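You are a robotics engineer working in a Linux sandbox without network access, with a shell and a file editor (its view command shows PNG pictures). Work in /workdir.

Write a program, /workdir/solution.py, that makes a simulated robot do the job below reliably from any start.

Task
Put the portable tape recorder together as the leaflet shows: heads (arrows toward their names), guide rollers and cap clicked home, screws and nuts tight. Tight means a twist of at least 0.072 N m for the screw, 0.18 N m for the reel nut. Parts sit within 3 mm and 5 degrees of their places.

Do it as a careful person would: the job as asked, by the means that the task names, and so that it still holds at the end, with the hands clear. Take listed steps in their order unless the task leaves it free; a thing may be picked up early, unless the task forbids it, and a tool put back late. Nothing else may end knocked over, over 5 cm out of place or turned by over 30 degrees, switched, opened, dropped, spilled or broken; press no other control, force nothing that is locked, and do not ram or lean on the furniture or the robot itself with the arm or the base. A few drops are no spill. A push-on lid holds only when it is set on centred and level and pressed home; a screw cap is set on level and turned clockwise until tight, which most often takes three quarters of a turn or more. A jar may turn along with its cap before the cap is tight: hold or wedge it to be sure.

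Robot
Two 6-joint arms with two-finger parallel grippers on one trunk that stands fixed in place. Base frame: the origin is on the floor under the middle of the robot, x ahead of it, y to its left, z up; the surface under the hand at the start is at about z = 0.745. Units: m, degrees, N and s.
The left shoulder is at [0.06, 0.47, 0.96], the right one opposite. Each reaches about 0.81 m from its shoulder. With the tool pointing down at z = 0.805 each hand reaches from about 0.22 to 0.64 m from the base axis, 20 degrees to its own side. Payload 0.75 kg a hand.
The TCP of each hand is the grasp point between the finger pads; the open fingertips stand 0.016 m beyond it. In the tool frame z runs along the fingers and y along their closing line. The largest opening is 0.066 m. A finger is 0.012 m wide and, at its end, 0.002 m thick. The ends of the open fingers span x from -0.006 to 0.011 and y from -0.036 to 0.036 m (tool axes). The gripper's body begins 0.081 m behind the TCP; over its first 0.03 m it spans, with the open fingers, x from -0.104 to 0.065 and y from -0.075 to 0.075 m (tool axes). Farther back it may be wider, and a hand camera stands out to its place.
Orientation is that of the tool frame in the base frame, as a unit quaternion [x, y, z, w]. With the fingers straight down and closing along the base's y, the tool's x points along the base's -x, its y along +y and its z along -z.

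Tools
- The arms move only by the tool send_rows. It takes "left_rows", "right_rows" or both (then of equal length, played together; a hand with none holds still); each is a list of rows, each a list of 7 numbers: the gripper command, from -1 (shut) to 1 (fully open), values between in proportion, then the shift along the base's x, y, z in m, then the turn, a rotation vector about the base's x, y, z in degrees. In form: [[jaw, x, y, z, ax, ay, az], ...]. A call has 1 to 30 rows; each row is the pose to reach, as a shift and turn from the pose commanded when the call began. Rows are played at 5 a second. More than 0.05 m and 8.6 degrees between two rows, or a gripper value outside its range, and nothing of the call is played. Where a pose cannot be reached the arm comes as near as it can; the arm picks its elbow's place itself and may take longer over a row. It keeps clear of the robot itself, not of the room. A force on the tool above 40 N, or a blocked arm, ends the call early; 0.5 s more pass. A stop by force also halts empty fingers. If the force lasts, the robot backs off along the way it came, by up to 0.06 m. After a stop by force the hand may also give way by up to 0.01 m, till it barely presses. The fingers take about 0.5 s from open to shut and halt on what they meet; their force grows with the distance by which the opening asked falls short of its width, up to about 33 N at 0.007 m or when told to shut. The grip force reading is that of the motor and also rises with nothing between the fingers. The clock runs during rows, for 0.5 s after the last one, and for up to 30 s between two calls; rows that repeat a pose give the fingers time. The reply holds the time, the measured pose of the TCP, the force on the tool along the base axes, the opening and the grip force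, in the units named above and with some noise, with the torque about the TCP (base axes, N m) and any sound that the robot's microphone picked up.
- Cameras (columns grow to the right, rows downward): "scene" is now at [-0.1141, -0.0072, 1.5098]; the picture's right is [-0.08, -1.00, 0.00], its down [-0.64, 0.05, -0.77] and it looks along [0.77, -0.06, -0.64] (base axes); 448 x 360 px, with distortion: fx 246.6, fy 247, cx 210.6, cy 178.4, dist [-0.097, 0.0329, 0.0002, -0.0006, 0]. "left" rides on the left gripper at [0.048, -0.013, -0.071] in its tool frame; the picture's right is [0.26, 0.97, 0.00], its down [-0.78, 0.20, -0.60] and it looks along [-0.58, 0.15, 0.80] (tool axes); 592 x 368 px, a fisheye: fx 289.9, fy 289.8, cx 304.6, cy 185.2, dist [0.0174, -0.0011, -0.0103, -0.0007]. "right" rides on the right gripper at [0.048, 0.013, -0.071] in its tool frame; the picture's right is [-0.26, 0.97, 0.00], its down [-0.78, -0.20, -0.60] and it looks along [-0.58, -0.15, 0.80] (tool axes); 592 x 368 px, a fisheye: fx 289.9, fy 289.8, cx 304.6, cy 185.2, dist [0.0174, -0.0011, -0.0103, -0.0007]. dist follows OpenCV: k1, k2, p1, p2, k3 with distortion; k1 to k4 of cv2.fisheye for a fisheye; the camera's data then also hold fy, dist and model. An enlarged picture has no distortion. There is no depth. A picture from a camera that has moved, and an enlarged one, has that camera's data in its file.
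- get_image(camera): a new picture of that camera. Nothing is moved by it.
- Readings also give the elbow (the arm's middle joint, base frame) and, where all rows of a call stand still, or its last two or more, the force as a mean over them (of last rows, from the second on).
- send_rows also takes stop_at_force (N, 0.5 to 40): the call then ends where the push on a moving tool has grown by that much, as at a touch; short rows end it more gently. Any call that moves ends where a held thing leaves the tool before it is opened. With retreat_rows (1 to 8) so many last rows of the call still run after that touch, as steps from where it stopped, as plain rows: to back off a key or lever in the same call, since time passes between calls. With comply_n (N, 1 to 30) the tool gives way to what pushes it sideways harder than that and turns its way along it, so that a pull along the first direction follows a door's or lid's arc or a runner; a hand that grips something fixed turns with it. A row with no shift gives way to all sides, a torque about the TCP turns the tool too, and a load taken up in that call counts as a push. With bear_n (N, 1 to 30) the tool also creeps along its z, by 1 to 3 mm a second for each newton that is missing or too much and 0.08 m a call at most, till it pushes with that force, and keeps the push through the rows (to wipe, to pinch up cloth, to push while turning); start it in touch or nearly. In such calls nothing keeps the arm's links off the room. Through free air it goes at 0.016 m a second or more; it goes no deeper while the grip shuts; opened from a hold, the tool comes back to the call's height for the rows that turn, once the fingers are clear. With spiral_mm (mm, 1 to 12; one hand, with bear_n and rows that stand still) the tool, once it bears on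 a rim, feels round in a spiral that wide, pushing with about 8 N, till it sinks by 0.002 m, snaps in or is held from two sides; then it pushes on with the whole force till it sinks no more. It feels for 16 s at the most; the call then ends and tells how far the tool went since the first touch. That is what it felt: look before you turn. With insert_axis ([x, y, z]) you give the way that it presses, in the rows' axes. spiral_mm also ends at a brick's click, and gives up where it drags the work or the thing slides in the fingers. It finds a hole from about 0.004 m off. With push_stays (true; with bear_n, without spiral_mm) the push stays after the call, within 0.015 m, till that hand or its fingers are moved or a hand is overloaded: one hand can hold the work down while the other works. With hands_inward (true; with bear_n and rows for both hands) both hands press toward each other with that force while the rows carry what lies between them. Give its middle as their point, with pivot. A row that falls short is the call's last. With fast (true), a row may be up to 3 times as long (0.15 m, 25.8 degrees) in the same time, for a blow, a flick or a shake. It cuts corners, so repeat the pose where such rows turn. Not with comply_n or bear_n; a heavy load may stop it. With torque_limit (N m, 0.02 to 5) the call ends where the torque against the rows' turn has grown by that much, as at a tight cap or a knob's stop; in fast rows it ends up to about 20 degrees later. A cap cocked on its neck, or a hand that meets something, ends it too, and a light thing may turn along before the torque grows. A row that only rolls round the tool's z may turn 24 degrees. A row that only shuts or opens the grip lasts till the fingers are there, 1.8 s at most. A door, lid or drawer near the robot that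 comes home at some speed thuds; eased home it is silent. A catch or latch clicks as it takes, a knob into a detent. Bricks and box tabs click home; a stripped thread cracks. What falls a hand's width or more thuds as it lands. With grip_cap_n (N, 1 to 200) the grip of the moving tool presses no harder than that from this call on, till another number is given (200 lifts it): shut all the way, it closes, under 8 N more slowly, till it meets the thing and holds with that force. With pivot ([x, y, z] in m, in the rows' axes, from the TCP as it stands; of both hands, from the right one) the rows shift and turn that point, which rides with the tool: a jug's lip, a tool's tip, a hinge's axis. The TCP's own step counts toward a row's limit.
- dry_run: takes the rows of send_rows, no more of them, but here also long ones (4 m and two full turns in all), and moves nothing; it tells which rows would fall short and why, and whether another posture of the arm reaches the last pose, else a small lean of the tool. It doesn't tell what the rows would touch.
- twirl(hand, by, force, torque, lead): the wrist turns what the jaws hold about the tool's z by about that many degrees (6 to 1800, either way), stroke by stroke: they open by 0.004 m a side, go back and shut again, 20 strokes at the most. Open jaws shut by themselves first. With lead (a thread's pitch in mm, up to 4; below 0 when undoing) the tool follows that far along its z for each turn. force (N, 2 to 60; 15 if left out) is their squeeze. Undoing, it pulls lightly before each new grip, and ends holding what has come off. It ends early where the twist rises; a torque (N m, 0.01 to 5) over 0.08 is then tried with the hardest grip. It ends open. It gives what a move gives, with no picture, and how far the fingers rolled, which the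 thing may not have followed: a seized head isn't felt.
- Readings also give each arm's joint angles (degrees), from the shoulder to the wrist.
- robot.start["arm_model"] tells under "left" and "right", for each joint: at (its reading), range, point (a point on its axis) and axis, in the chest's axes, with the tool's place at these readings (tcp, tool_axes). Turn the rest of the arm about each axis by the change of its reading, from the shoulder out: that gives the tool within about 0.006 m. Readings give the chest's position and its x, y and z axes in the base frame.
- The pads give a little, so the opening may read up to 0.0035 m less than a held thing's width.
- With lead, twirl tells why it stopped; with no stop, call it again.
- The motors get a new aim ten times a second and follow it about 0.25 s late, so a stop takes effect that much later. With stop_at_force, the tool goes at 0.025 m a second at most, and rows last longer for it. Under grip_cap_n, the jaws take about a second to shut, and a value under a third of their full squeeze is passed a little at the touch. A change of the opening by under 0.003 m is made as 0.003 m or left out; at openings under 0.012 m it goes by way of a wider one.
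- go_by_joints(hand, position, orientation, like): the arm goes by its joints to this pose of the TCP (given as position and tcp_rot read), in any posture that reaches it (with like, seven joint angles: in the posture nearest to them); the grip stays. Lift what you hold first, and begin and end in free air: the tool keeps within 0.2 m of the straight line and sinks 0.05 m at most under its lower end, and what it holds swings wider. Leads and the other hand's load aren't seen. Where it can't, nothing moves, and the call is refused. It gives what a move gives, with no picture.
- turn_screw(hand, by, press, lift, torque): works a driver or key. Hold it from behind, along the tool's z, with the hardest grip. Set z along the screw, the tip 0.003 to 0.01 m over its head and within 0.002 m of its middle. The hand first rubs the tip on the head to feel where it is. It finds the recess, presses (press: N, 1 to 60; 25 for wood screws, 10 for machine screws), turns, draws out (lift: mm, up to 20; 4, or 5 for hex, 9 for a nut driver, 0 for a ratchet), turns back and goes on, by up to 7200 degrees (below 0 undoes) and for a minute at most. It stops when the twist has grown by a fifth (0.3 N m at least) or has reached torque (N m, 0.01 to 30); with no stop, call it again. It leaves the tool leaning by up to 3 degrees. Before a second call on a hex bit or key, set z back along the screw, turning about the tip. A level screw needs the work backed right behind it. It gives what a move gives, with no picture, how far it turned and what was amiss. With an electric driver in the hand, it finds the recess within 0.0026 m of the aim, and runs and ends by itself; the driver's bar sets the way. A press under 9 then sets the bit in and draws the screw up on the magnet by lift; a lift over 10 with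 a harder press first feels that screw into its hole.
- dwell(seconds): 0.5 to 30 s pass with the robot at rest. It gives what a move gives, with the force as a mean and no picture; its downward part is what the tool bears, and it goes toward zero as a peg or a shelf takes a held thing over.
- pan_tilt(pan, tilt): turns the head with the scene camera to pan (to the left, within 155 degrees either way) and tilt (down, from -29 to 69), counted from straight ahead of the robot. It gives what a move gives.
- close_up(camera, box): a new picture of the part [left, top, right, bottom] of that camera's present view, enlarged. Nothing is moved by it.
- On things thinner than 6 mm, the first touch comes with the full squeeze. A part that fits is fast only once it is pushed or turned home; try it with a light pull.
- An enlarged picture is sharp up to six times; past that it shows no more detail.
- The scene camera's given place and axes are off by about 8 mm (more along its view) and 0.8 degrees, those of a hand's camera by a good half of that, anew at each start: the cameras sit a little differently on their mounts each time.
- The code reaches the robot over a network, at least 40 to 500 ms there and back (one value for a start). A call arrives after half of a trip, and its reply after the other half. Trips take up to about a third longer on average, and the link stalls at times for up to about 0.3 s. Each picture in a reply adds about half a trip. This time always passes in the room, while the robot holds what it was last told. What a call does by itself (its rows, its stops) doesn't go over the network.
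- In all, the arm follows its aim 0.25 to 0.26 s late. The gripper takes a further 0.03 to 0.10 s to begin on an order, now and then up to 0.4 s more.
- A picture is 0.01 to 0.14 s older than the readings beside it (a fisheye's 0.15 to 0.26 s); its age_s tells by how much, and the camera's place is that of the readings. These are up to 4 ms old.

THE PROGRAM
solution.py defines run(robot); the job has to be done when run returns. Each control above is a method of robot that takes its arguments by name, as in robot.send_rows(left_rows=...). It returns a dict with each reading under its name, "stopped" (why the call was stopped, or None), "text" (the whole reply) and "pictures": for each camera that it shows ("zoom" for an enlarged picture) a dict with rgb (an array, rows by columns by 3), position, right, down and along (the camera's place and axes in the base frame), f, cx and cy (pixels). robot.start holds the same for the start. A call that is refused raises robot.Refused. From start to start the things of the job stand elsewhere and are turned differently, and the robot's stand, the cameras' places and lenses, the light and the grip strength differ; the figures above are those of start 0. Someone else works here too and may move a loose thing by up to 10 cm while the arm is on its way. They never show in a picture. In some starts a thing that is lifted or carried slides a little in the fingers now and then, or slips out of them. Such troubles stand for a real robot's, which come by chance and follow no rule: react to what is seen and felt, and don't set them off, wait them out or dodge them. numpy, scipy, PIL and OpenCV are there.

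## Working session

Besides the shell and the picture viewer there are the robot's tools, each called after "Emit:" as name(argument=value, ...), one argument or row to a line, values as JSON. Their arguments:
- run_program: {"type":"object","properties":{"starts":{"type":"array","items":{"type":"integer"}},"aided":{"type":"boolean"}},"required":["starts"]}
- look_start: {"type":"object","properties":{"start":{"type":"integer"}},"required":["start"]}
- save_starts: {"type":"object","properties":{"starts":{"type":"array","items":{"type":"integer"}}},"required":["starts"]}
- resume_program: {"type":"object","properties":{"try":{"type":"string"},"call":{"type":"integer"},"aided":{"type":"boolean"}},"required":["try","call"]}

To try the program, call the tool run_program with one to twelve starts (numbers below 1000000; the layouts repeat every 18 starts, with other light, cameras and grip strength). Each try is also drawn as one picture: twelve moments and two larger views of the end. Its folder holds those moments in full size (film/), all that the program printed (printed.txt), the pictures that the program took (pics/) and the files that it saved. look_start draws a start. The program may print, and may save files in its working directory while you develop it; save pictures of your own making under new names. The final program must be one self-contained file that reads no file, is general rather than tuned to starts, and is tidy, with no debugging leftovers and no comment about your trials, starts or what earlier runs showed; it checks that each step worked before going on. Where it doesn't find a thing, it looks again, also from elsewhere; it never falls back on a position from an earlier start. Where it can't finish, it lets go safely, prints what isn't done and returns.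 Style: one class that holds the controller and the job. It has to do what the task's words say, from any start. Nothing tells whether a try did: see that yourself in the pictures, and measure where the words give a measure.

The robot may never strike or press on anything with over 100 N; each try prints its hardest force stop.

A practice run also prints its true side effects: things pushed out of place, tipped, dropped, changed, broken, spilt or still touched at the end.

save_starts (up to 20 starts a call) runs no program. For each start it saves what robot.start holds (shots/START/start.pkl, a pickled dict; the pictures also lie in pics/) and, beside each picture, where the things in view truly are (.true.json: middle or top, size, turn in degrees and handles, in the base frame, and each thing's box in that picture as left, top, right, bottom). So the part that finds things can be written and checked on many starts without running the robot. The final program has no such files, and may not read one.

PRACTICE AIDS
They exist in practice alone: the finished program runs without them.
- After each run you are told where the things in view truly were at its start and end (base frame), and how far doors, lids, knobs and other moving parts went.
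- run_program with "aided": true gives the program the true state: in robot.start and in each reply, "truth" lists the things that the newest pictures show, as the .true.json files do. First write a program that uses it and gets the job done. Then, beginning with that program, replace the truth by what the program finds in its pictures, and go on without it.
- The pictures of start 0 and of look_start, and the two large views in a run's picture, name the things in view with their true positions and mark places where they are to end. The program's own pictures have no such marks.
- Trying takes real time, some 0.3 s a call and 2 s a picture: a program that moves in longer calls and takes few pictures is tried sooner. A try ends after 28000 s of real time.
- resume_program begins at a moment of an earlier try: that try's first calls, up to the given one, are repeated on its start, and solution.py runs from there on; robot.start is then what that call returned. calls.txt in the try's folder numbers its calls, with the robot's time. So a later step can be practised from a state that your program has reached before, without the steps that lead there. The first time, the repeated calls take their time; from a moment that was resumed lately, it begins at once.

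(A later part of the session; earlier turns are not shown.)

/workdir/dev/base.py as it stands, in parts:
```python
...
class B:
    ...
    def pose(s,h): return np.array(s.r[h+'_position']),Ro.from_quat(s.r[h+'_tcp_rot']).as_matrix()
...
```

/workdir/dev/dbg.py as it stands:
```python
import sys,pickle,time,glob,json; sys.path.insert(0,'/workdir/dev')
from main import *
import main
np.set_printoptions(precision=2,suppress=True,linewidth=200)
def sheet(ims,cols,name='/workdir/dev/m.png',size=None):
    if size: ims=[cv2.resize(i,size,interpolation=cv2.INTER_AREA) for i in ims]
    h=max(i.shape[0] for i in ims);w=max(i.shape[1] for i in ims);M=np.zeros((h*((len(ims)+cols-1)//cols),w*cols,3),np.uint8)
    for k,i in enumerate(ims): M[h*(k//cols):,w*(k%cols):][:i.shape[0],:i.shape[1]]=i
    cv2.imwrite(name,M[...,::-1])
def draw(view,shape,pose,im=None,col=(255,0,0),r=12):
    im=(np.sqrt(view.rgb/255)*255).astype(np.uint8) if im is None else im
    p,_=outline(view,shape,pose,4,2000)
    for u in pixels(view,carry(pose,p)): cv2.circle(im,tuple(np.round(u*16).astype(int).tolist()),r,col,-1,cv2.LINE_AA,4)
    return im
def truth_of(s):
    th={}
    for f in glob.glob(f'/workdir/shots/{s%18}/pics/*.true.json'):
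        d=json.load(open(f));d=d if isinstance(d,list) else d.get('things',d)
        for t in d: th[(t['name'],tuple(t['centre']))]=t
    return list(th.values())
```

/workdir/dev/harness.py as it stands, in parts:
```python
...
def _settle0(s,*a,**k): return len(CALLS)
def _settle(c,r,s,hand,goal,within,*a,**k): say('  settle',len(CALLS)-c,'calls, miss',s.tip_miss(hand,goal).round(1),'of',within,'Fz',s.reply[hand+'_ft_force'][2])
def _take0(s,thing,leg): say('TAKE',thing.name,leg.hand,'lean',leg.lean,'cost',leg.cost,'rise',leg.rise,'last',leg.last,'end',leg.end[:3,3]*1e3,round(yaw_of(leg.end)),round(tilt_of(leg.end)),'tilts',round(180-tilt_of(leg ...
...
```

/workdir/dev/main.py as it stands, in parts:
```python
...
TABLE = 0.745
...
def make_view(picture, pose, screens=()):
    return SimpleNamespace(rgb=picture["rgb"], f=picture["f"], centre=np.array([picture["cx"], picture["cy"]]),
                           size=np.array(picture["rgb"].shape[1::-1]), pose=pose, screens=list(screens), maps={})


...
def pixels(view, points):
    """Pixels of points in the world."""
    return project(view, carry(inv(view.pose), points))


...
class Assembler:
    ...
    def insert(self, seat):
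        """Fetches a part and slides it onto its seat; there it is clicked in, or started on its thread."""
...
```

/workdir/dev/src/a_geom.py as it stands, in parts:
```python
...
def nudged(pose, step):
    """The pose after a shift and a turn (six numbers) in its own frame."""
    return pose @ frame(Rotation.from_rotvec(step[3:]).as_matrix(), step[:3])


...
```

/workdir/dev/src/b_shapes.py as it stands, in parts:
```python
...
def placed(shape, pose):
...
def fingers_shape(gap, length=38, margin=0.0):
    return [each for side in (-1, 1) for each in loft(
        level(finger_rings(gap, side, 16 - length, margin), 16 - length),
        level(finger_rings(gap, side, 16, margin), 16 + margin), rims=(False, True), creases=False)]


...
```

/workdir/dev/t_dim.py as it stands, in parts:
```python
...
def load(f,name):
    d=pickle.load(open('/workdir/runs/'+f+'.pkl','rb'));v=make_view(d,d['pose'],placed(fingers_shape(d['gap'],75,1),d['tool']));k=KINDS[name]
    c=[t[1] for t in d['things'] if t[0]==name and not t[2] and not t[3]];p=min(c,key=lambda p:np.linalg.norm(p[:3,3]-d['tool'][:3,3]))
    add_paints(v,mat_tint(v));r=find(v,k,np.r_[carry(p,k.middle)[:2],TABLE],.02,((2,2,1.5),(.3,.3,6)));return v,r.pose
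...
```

View /tmp/m.png

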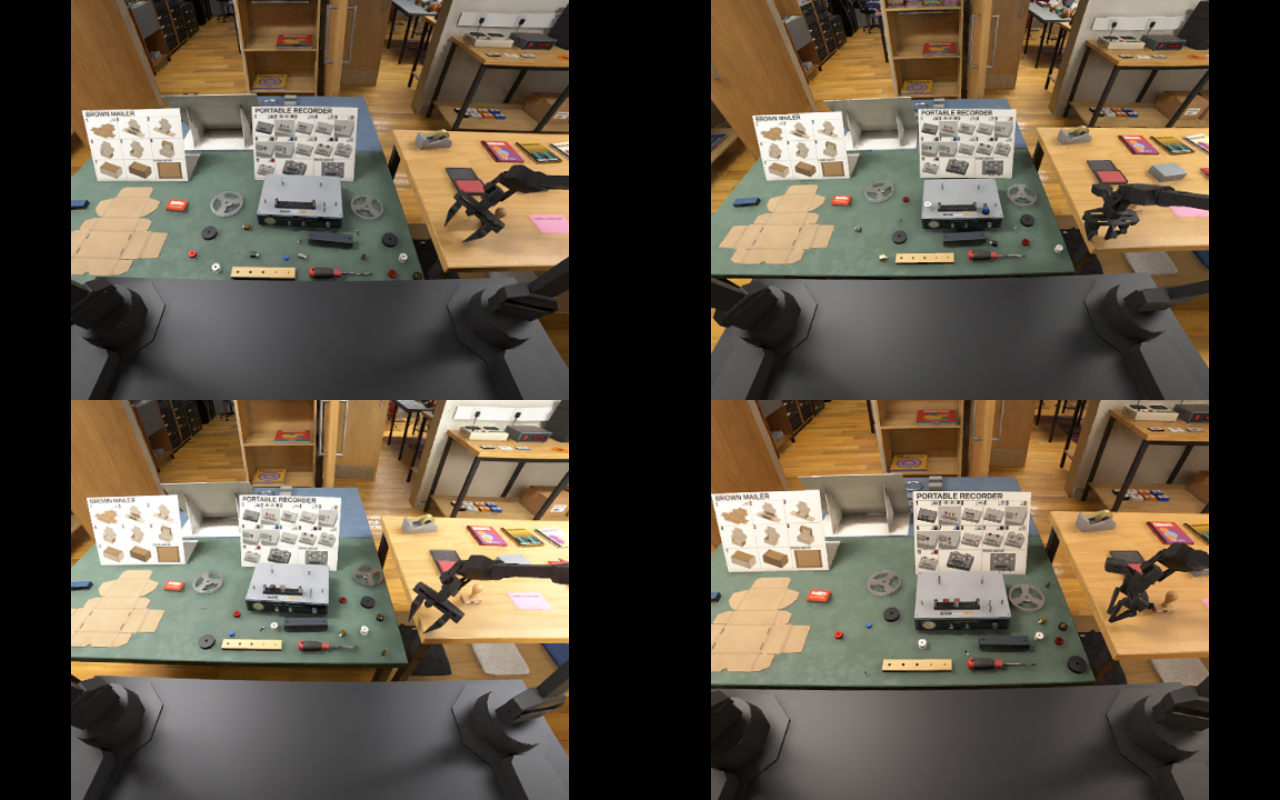

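```bash
cd /workdir; cat >> dev/dbg.py <<'E'
def view_of(path):
    d=pickle.load(open('/workdir/runs/'+path+'.pkl','rb'))
    if 'jpg' in d: d['rgb']=np.ascontiguousarray(cv2.imdecode(d['jpg'],1)[...,::-1])
    v=make_view(d,d['pose'],placed(fingers_shape(d['gap'],75,1),d['tool']) if 'tool' in d else ());v.d=d;return v
E
cat > /tmp/side.py <<'E'
import sys;sys.path.insert(0,'/workdir/dev')
from dbg import *
ims=[];R=[]
for s in (0,2,3,5,14,19,24,29,43,48,62,67):
    v=view_of(f'026_start{s}/v001');st=pickle.load(open(sorted(glob.glob(f'/workdir/runs/026_start{s}/state*'))[0],'rb'));v.pose=st['head_error']@v.pose
    X,Y=np.meshgrid(np.arange(.85,.15,-.002),np.arange(.7,-.75,-.002),indexing='ij');P=np.float32(pixels(v,np.dstack([X,Y,0*X+TABLE])))
    im=cv2.remap(v.rgb,P,None,1);ims.append(im)
    t=np.log(np.float32(cv2.GaussianBlur(im,(0,0),1))+6);red=t[...,0]-t[...,1];blue=t[...,2]-t[...,1];green=(red<-.02)&(red+blue<-.15);wood=(t.mean(2)>np.median(t.mean(2)[green])+.25)&(red-blue>.25)
    out=[]
    for x in (.45,.7):
        i=int((.85-x)/.002);g=np.flatnonzero(green[i-3:i+4].all(0)).max();w=np.flatnonzero(cv2.erode(np.uint8(wood[i-3:i+4].all(0))[None],np.ones((1,15)))[0]);w=w[w>g];out+=[Y[0,g],Y[0,w.min()-7] if len(w) else np.nan]
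    R.append(out+list(v.pose[:3,3]));print(s,np.array(R[-1])*1e3,(st['surveyed']@nudged(np.eye(4),st['errors'][30:]))[:2,3]*1e3)
R=np.array(R)
for k in (0,2):
    ok=np.isfinite(R[:,k+1]);a=np.polyfit(R[ok,k]-R[ok,5],R[ok,k+1]-R[ok,5],1);print(a,'h',1.5-.755/a[0],'gap',a[1]/a[0])
sheet(ims[:6]+ims[10:],2,'/tmp/m.png',(580,280))
E
python3 /tmp/side.py
```

```text
0 [-474.   -592.   -472.   -596.   -122.23    0.4  1485.27] [ 588.9  -111.73]
2 [-428.   -548.   -432.       nan -122.21    8.33 1496.47] [519.39 -56.57]
3 [-428.   -536.   -428.   -538.   -117.43    2.26 1492.36] [554.6  -63.32]
5 [-324.   -418.   -324.   -334.   -115.83    1.14 1499.02] [520.53  50.7 ]
14 [-328.   -420.   -308.   -422.   -114.17   -0.61 1485.33] [589.17  66.67]
19 [-378.   -476.   -376.   -382.   -114.62  -12.07 1501.77] [556.71   6.49]
24 [-426.   -532.   -426.   -534.   -131.42    5.48 1498.19] [598.04 -36.36]
29 [-372.   -380.   -374.   -382.   -136.03   11.23 1509.46] [513.67  -2.14]
43 [-426.   -534.   -426.   -534.   -121.02    2.52 1502.62] [519.59 -50.13]
48 [-420.   -528.   -416.   -526.   -126.86   -8.36 1490.11] [583.63 -23.07]
62 [-380.   -476.   -380.   -476.   -114.07   -2.68 1507.05] [542.74  21.62]
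67 [-372.   -472.   -372.   -472.   -130.58    9.26 1500.19] [524.88  22.49]
[ 1.24 -0.  ] h 0.8904948831432558 gap -0.0011207527467440494
[1.47 0.1 ] h 0.9862421893632183 gap 0.06990909762459305
```

View /tmp/m.png

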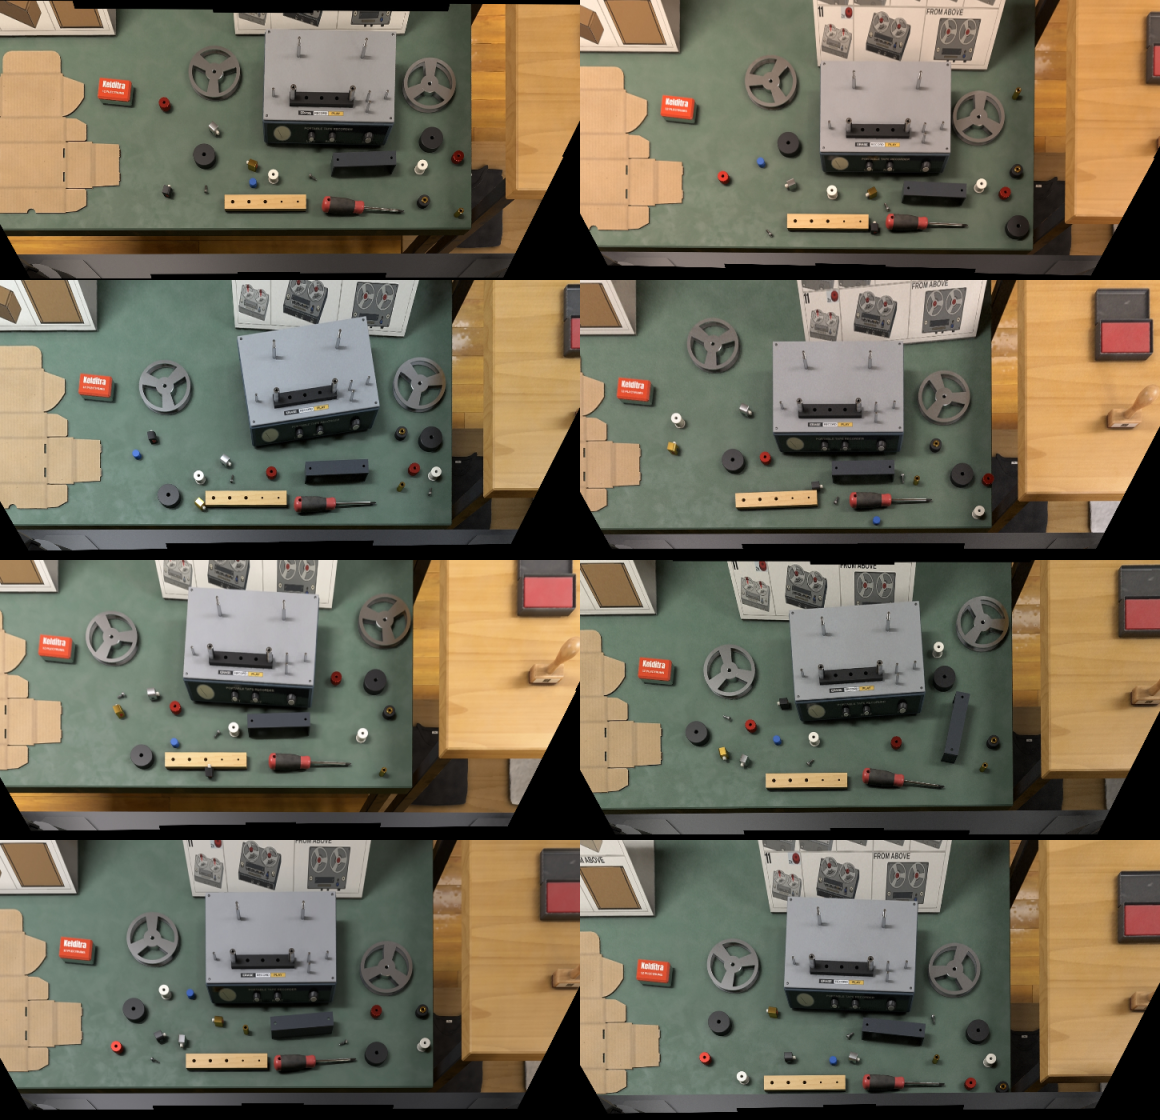

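```bash
cd /workdir/runs; python3 - <<'E'
import re,os,time
for s in (29,62):
    L=[(float(l.split()[0]),os.path.getmtime(f'026_start{s}/{l.split()[-1]}.pkl')) for l in open(f'026_start{s}/log.txt') if ' look ' in l]
    L=L[::6];print(s,' '.join(f'{time.strftime("%H:%M",time.gmtime(b[1]))}/{b[0]:.0f}:{(b[1]-a[1])/(b[0]-a[0]):.1f}' for a,b in zip(L,L[1:])))
E
grep -v "state at\|  rec True 0.[789]" 026_start0/log.txt | sed -n '/=====/,$p' | sed 's/ calls, miss//; s/truth.*\[(/T(/' | cut -c1-140 | head -62
```

```text
29 13:31/104:2.9 13:36/186:3.5 13:41/269:3.7 13:57/482:4.4 14:17/694:5.8
62 13:31/98:2.9 13:35/164:3.3 13:39/243:3.5 13:52/379:5.4 14:10/560:6.1
    71 ===== erase head 0 insert
    71 TAKE erase head left lean -95 cost 4.19 rise 0.0 last False end [414.5 122.6 754. ] -33 90 tilts 5 5 cpu 32.74
    98 look left -> v008
    98   rest erase head True 0.81 0.76 moved [-0.32  0.45  0.57] at [368.7 277.5 754.5] tilt 89.88
   102   settle 3 [-1.3  0.2 -0.9] of 1.5 Fz 1.8
   103 look left -> v009
   108   settle 6 [ 0.1  0.  -1.1] of 0.6 Fz 1.5
   114   settle 7 [ 0.1  0.4 -0.2] of 0.6 Fz -3.3
   114   second 0.8 [ 0.9 -0.1  0.2  0.8  1.   0.2]
   115   grip 0 -> 16.8 33.2
   120 look left -> v010
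   120   held 0.79 grip at [ 2.4 -0.  14.3] slid [-0.22 -0.01  0.39] [0.  0.1 0.2] gap 16.8
   122   settle 3 [ 1.3 -1.1  0.3] of 2 Fz 1.2
   124   grip 27 -> 26.6 0.0
   126 TAKE erase head right lean -40 cost 1.68 rise 0.0 last True end [530.1 -58.4 822.7] -91 0 tilts 50 40 cpu 34.11
   137 look right -> v011
   137   rest erase head True 0.72 0.83 moved [-0.8 -4.5 -0.7] at [409.2 115.5 753.3] tilt 90.01
   139   settle 1 [ 0.1 -0.7  1.2] of 1.5 Fz 3.7
   139 look right -> v012
   140   settle 1 [-0.5 -0.   0.9] of 0.6 Fz 2.9
   148   settle 9 [ 0.2  0.1 -0.3] of 0.6 Fz 1.4
   148   second 0.86 [-0.1 -0.2 -0.1 -0.2  0.4  0.3]
   149   grip 0 -> 16.8 33.2
   159 look right -> v013
   159   held 0.86 grip at [ 2.   0.  16.2] slid [-0.9  0.   2.4] [ 0.3 -2.   0.7] gap 16.6
   166   settle 8 [ 0.  -0.  -0.6] of 1 Fz -1.5
   167 look right -> v014
   167   held 0.79 grip at [ 2.1 -0.  16.3] slid [ 0.02 -0.04  0.06] [0.1 0.1 0.3] gap 16.8
   177   settle 12 [ 0.2  0.2 -0.6] of 0.5 Fz -2.2
   180     creep False [1.1 0.1 6.8] 0.2 F [ 7.  2. -1.]
   183     creep False [0.7 0.1 6.7] 0.3 F [ 4. -2.  0.]
   184 look right -> v015
   184   held 0.81 grip at [ 2.1 -0.1 16.5] slid [ 0.02 -0.07  0.19] [ 0.   3.2 -0. ] gap 16.8
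   189   settle 5 [ 0.3 -0.6 -0.8] of 0.7 Fz 4.0
   190     press 3 push 10 [0.7 0.3 2.7] 0.3 F [-2. -3. 13.]
   192     press 3 push 14 [0.6 0.4 2. ] 0.5 F [ 0. -2. 18.]
   192   ## 136 ['heard: snap']
   193     press 3 push 18 [ 0.4  0.3 -1.2] 0.5 F [ 1.  0. 18.]
   194     press 2 push 0 [ 0.3  0.1 -1.3] 0.6 F [-4. -3.  3.]
   195   grip 27 -> 26.6 0.0
   198 look right -> v016
   198   MEASURE erase head True 0.91 [-0.2 -0.4 -2.9] yaw -0.02 tilt 0.22 T(np.float64(1.3), -1.0, 1)]
   198 ===== erase head 0 finish
   198 ===== record head 1 insert
   198 TAKE record head left lean -100 cost 4.23 rise 0.0 last False end [414.5 122.6 754. ] -33 90 tilts 10 10 cpu 37.19
   212 look left -> v017
   212   rest record head True 0.83 0.77 moved [-0.1  0.9  1.5] at [516.7 162.2 755.4] tilt 90.0
   214   settle 2 [ 1.1 -0.9  0.3] of 1.5 Fz 2.0
   215 look left -> v018
   220   settle 6 [ 0.1 -0.1  0.1] of 0.6 Fz 1.8
   226   settle 7 [-0.1  0.5  0.3] of 0.6 Fz -2.4
   226   second 0.67 [ 0.5 -0.  -0.1 -0.2 -0.6  0.2]
   227   grip 0 -> 16.6 33.0
   237 look left -> v019
   237   held 0.78 grip at [ 1.8 -0.1 15.5] slid [-0.94 -0.09  0.92] [ 0.3  1.6 -0.3] gap 16.6
   238   settle 1 [-0.2 -0.6  1. ] of 2 Fz 1.1
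   240   grip 27 -> 26.4 0.0
   242 TAKE record head right lean -40 cost 1.67 rise 0.0 last True end [528.6 -93.  822.6] -91 0 tilts 50 40 cpu 38.57
   253 look right -> v020
   253   rest record head True 0.71 0.8 moved [-1.1 -3.6 -0.6] at [408.9 116.4 753.4] tilt 89.93
   255   settle 1 [ 0.2 -0.8  1.3] of 1.5 Fz 2.7
   255 look right -> v021
```

```bash
cd /workdir/runs; for s in 0 2 3 5 14 43 48 62; do echo "== $s"; grep "MEASURE" 026_start$s/log.txt | sed 's/np.float64//g; s/ *MEASURE//; s/truth//; s/  */ /g' | cut -c1-105 | head -9; done; grep -h "wind" 026_start19/log.txt | awk '{printf "%s:%s/%s ", $1,$3,$4; if (NR%2==0) printf "| "}' | cut -c1-2000;  grep -h "MEASURE screw\|STROKE" 026_start19/log.txt | sed 's/np.float64//g; s/ *MEASURE//; s/truth//; s/  */ /g' | cut -c1-95 | head -16
```

```text
== 0
 198 erase head True 0.91 [-0.2 -0.4 -2.9] yaw -0.02 tilt 0.22 [((1.3), -1.0, 1)]
 309 record head True 0.83 [ 0.3 0.2 -0.8] yaw -1.01 tilt 2.28 [((2.3), -2.0, 4)]
 391 playback head True 0.79 [-0.3 -0. -1.3] yaw 0.56 tilt 0.75 [((1.3), 0.0, 2)]
 455 head cover True 0.98 [2.2 0.1 1.7] yaw 0.38 tilt 0.26 [((0.5), 0.0, 0)]
== 2
 284 erase head True 0.82 [ 0.4 -0.4 0.5] yaw 0.73 tilt 2.8 [((1.3), 1.0, 3)]
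 412 record head True 0.84 [-0.1 -0.2 -0.4] yaw 0.47 tilt 4.3 [((2.3), 0.0, 3)]
== 3
 225 erase head True 0.86 [-0.1 0. -1.6] yaw 0.47 tilt 1.03 [((1.3), -1.0, 0)]
 360 record head False 0.27 [ 6.9 0.2 -3.3] yaw 0.45 tilt 0.79 [((8.3), 1.0, 0)]
 377 record head True 0.86 [ 5.8 -0.7 1.7] yaw 2.22 tilt 10.23 [((8.3), 1.0, 0)]
 409 record head True 0.55 [4.2 3.2 3.7] yaw 6.37 tilt 8.17 [((8.3), 1.0, 0)]
 433 record head True 0.32 [-4.3 2.1 2.5] yaw 106.36 tilt 18.46 [((4.3), -61.0, 90)]
 439 record head True 0.46 [5.7 4.1 1. ] yaw -90.12 tilt 4.07 [((4.3), -61.0, 90)]
 488 record head False 0.18 [5.7 4.1 1. ] yaw -90.12 tilt 4.07 [((4.3), -68.0, 90)]
== 5
 329 erase head True 0.91 [-3.1 0.1 -2.5] yaw -3.51 tilt 7.65 []
 341 erase head False 0.82 [-3.1 0.1 -2.5] yaw -3.51 tilt 7.65 []
 352 erase head False 0.91 [-3.1 0.1 -2.5] yaw -3.51 tilt 7.65 []
== 14
 251 erase head True 0.74 [0. 0.3 0.1] yaw 0.73 tilt 1.84 [((2.3), 0.0, 3)]
 355 record head True 0.81 [-0.2 -0. -0.5] yaw -11.12 tilt 2.94 [((2.3), -13.0, 3)]
 366 record head True 0.77 [0.1 0.3 1.5] yaw -12.79 tilt 2.37 [((2.3), -13.0, 3)]
 375 record head True 0.83 [-0.2 0.2 1.5] yaw 0.36 tilt 1.66 [((2.3), 0.0, 3)]
== 43
 178 capstan sleeve True 0.72 [ 0.5 0.3 -1.2] yaw 0.64 tilt 1.45 [((0.7), -91.0, 0)]
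 260 pinch roller True 0.74 [0.4 0.5 0.5] yaw 0.24 tilt 0.65 [((0.9), 81.0, 0)]
 352 roller cap True 0.75 [-0.4 0. 1.5] yaw 0.22 tilt 5.14 [((0.6), -82.0, 0)]
 446 guide roller True 0.68 [ 0.1 -0.2 4. ] yaw -0.7 tilt 2.87 [((0.5), 75.0, 0)]
== 48
 139 capstan sleeve True 0.72 [-0.3 0.7 -0.6] yaw -2.02 tilt 1.19 [((0.7), -17.0, 0)]
 178 pinch roller True 0.78 [-0.4 0.2 0.3] yaw 0.64 tilt 0.42 [((0.9), 37.0, 0)]
 240 roller cap True 0.84 [0.4 0.1 0.8] yaw 0.14 tilt 0.34 [((0.6), 166.0, 0)]
 304 guide roller True 0.8 [ 0. -0.2 1. ] yaw 0.47 tilt 0.18 [((0.5), 41.0, 0)]
 412 guide roller True 0.72 [ 0.2 -0.1 1.7] yaw 0.28 tilt 2.67 [((0.5), 173.0, 0)]
== 62
 154 reel table True 0.84 [-0.2 0. 0.8] yaw -0.76 tilt 0.26 [((0.7), 99.0, 0)]
 211 empty reel True 0.86 [0.2 0.3 0.1] yaw -169.42 tilt 0.09 [((0.4), 71.0, 0)]
 279 reel nut True 0.62 [ 0.1 -0.2 5.3] yaw -0.3 tilt 0.26 []
 285 reel nut True 0.79 [ 0.3 -0.4 5.6] yaw 1.39 tilt 1.67 []
 317 reel nut True 0.81 [ 0.3 -0.4 5.1] yaw -2.1 tilt 1.12 []
 348 reel nut True 0.84 [ 0.4 -0.4 4.2] yaw 1.74 tilt 1.03 []
 379 reel nut True 0.82 [ 0.4 -0.4 3.7] yaw -3.34 tilt 1.11 []
 409 reel nut True 0.82 [ 0.4 -0.4 3.1] yaw 0.05 tilt 1.11 []
 439 reel nut True 0.82 [ 0.4 -0.4 2.4] yaw -1.26 tilt 1.09 []
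342:0.076/0.036 345:0.047/-0.024 | 353:0.065/0.004 356:0.073/0.055 | 365:0.073/0.018 368:0.049/-0.036 | 379:0.028/-0.033 381:0.095/0.047 | 391:0.073/0.011 393:0.083/0.038 | 403:0.027/-0.032 405:0.092/0.038 | 416:0.063/0.011 419:0.066/0.026 | 428:0.025/-0.022 431:0.086/0.036 | 443:0.058/-0.006 445:0.094/0.008 | 456:0.057/0.015 459:0.103/0.069 | 470:0.046/0.020 473:0.079/0.035 | 481:0.050/-0.018 484:0.072/0.007 | 505:0.029/-0.025 507:0.096/0.027 | 521:0.024/-0.022 523:0.123/0.055 | 544:0.057/-0.003 547:0.143/0.079 | 568:0.026/-0.019 571:0.143/0.071 | 590:0.160/0.107 593:0.167/0.103 | 635:0.019/-0.027 637:0.102/0.025 | 646:0.082/0.017 649:0.139/0.074 | 658:0.018/-0.037 661:0.082/-0.040 | 671:0.021/-0.036 674:0.099/0.034 | 683:0.052/0.008 686:0.120/0.042 | 695:0.046/-0.027 697:0.104/0.036 | 708:0.083/0.018 711:0.121/0.029 | 721:0.053/-0.020 723:0.135/0.085 | 732:0.044/0.007 735:0.129/0.047 | 746:0.035/-0.019 748:0.108/0.037 | 757:0.064/-0.014 760:0.079/0.012 | 769:0.003/-0.000 771:0.126/0.067 | 782:0.025/-0.038 784:0.112/0.044 | 796:0.075/-0.003 799:0.102/-0.020 | 
 230 screw True 0.52 [ 0. -0.2 4.4] yaw 0.1 tilt 2.15 [((4.5), 137.0, 0)]
 322 screw True 0.47 [ 0. -0. 4.8] yaw -0.04 tilt 0.07 [((4.5), 174.0, 0)]
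 322 STROKE left -130 cost 1.84 tilt 24.96
 329 screw True 0.66 [-0.1 -0.1 3.6] yaw -0.18 tilt 0.21 [((4.5), 137.0, 0)]
 374 screw True 0.57 [-0. -0. 2.6] yaw -0.2 tilt 0.05 [((3.5), 104.0, 0)]
 411 screw True 0.66 [-0. 0. 1.5] yaw 0.0 tilt 0.67 [((2.5), 71.0, 0)]
 451 screw True 0.66 [0. 0.1 0.7] yaw 0.32 tilt 0.88 [((1.5), 45.0, 0)]
 489 screw True 0.59 [ 0.1 0.1 -0.3] yaw 0.43 tilt 0.45 [((0.5), 14.0, 0)]
 553 screw True 0.52 [ 0.1 0. -1. ] yaw 0.05 tilt 0.5 [((-0.5), -15.0, 0)]
 597 screw True 0.71 [-0. -0.1 -0.6] yaw -0.03 tilt 0.54 [((-0.5), 173.0, 0)]
 597 STROKE right -120 cost 2.35 tilt 34.92
 611 screw True 0.65 [-0. 0. 4.3] yaw -0.03 tilt 2.29 [((4.5), 174.0, 0)]
 666 screw True 0.65 [-0.1 0. 3.6] yaw -0.04 tilt 2.23 [((3.5), 177.0, 0)]
 702 screw True 0.65 [-0.1 0.1 2.7] yaw 0.01 tilt 2.43 [((2.5), 177.0, 0)]
 740 screw True 0.66 [-0.1 -0. 1.9] yaw -0.2 tilt 2.2 [((1.5), -180.0, 0)]
 777 screw True 0.7 [-0.1 0. 1.1] yaw -0.4 tilt 2.26 [((0.5), 178.0, 0)]
```

```bash
cd /workdir/runs; for s in 24 29 62; do echo "== $s"; grep -h "wind\|STROKE" 026_start$s/log.txt | awk '$2=="STROKE"{printf "\n%s\n",$0;n=0;next}{n++; if(n%2) printf "%d:",$1; printf "%d/%d ", $3*1000,$4*1000; if (n%2==0) printf "| "}'; echo; grep "MEASURE screw" 026_start$s/log.txt | sed 's/np.float64//g' | awk '{printf "%s:",$1; match($0,/truth \[\(\([-0-9.]*/); printf "%s ", substr($0,RSTART+9,RLENGTH-9)}'; done; echo; sed -n '/^   29[0-9]/,/^   309/p' 026_start0/log.txt | grep -v "rec True\|look" | cut -c1-120;  sed -n '/^   39[0-9]/,/^   412/p' 026_start2/log.txt | grep -v "rec True\|look" | cut -c1-120
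```

```text
== 24

   373 STROKE right -60 cost 5.02 tilt 50.02
397:-9/-54 60/-117 | 408:-2/-53 61/-46 | 427:45/-22 71/-58 | 438:-36/-87 80/-45 | 447:-23/-63 76/-44 | 458:15/-50 83/-57 | 470:-3/-81 87/-2 | 479:43/-12 98/-72 | 488:1/-55 66/-39 | 499:1/-81 62/-49 | 510:3/-58 62/-60 | 521:-22/-83 116/-21 | 534:22/-56 130/-33 | 547:18/-88 100/-98 | 559:-17/-68 48/-79 | 570:3/-72 101/105 | 583:14/-24 98/-102 | 593:-7/-76 67/-112 | 606:3/-39 94/-39 | 616:51/-43 86/-65 | 625:30/-24 88/-2 | 637:-18/-71 64/0 | 646:4/-59 77/-26 | 654:41/7 67/-65 | 666:-27/-73 79/-59 | 676:2/-80 130/-53 | 691:16/-68 142/-13 | 708:-21/-69 96/-64 | 719:29/-56 142/35 | 732:11/-75 118/-42 | 746:11/-55 67/-79 | 758:-13/-106 91/-2 | 773:27/-52 102/-29 | 784:-26/-84 110/-62 | 
   790 STROKE right -60 cost 4.95 tilt 40.0

298:4.5 373:4.5 384:4.5 433:3.5 464:3.5 494:3.5 527:2.5 565:2.5 599:1.5 630:1.5 660:1.5 697:0.5 738:0.5 779:-0.5 790:-0.5 798:4.5 == 29

   297 STROKE left -240 cost 1.28 tilt 0.03
324:64/70 113/90 | 341:40/41 81/70 | 359:38/39 140/110 | 378:82/80 108/80 | 398:128/130 137/120 | 416:37/40 57/40 | 435:118/120 139/110 | 452:107/110 54/40 | 469:96/99 139/110 | 494:145/151 161/150 | 
   501 STROKE right -140 cost 1.8 tilt 24.96
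529:51/-9 50/6 | 540:72/34 106/38 | 552:48/9 97/14 | 566:49/13 77/-7 | 578:30/-6 134/70 | 590:32/-18 114/74 | 605:43/10 105/52 | 626:42/-15 90/-15 | 645:40/-1 103/23 | 657:62/-2 73/27 | 669:29/-18 94/20 | 686:99/64 93/22 | 704:43/37 110/33 | 723:35/-5 89/39 | 746:21/-14 73/13 | 759:75/34 184/148 | 772:118/76 180/138 | 784:137/111 206/163 | 
233:4.5 297:4.5 308:4.5 372:2.5 428:1.5 482:-0.5 501:-0.5 514:4.5 560:3.5 598:2.5 653:1.5 694:0.5 754:-0.5 790:-0.5 == 62

   279 STROKE right -80 cost 3.66 tilt 44.95
292:54/-55 83/-157 | 301:52/-57 109/-78 | 311:55/9 148/-41 | 322:53/-84 91/-93 | 331:83/-128 104/-73 | 342:18/-138 80/-7 | 353:52/-105 45/-126 | 363:73/-107 115/-163 | 372:40/-119 109/-105 | 384:41/-104 62/-133 | 393:15/-65 144/-153 | 403:70/-91 108/-124 | 413:77/-108 88/-114 | 422:90/-135 106/-64 | 432:33/-100 97/-208 | 444:74/-97 87/-49 | 453:65/-133 105/-98 | 463:27/-103 125/-189 | 476:73/-32 95/-63 | 485:22/-141 90/-14 | 493:54/-112 122/-14 | 505:89/-28 66/-146 | 516:73/-114 76/-125 | 525:59/-129 68/-126 | 536:79/-191 71/-168 | 545:32/-167 137/-64 | 554:129/-88 525/333 | 564:209/-6 494/297 | 573:158/-28 499/269 | 587:224/-1 403/236 | 599:151/33 388/135 | 608:256/41 369/156 | 

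   290     press 3 push 10 [0.4 0.4 4.3] 0.5 F [1. 2. 9.]
   292     press 3 push 14 [0.1 0.6 3.5] 0.7 F [-2. -1. 16.]
   293     press 3 push 18 [0.3 0.8 2.5] 0.7 F [-0.  0. 19.]
   294     press 3 push 22 [0.3 0.8 2.2] 0.8 F [ 2.  1. 23.]
   296     press 3 push 26 [0.4 0.6 1.3] 0.9 F [-1.  1. 25.]
   297     press 2 push 0 [0.1 0.2 1.3] 1.0 F [-6. -2.  2.]
   297   held 0.79 grip at [ 2.6 -0.1 16.2] slid [ 0.36 -0.02 -0.53] [-0.3 -0.2  0.2] gap 16.6
   297   settle 0 calls, miss [ 0.2 -0.4 -0. ] of 0.7 Fz 1.3
   299     press 3 push 10 [0.5 0.5 1.5] 1.1 F [ 4.  1. 14.]
   300     press 3 push 15 [0.6 0.5 1.4] 1.3 F [ 3.  2. 16.]
   301     press 3 push 20 [0.7 0.5 1.4] 1.5 F [ 0.  1. 19.]
   303     press 3 push 25 [0.8 0.7 1.4] 1.7 F [ 3.  3. 25.]
   303   ## 231 ['heard: snap']
   304     press 3 push 30 [ 0.9  0.8 -1.7] 1.6 F [ 7.  5. 29.]
   305     press 2 push 0 [ 0.6  0.4 -1.4] 1.8 F [-0.  1.  2.]
   307   grip 27 -> 26.4 0.0
   391   settle 2 calls, miss [-0.4 -0.1 -0.9] of 0.5 Fz 0.6
   392     creep True [ 0.1 -0.3  7.9] 0.4 F [-5. -4.  2.]
   395     creep True [0.1 0.3 6.9] 0.2 F [1. 2. 1.]
   396   held 0.82 grip at [ 3.2 -0.  15.5] slid [-0.01 -0.03  0.17] [0.1 0.4 0.1] gap 16.6
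   396   settle 0 calls, miss [ 0.2 -0.1  0.2] of 0.7 Fz 0.7
   399     press 3 push 10 [-0.2  0.8  4.6] 0.5 F [2. 3. 8.]
   400     press 3 push 14 [-0.3  0.8  3.4] 1.0 F [ 3.  5. 14.]
   402     press 3 push 18 [-0.3  0.9  2.3] 1.4 F [-0.  2. 17.]
   403     press 3 push 22 [-0.3  1.1  1.7] 1.6 F [ 4.  4. 21.]
   403   ## 254 ['heard: snap']
   405     press 3 push 26 [-0.6  0.9 -1.2] 1.8 F [ 7.  6. 26.]
   406     press 2 push 0 [-0.43  0.56 -0.67] 1.9 F [-3. -2.  1.]
   409   grip 27 -> 26.6 0.0
```

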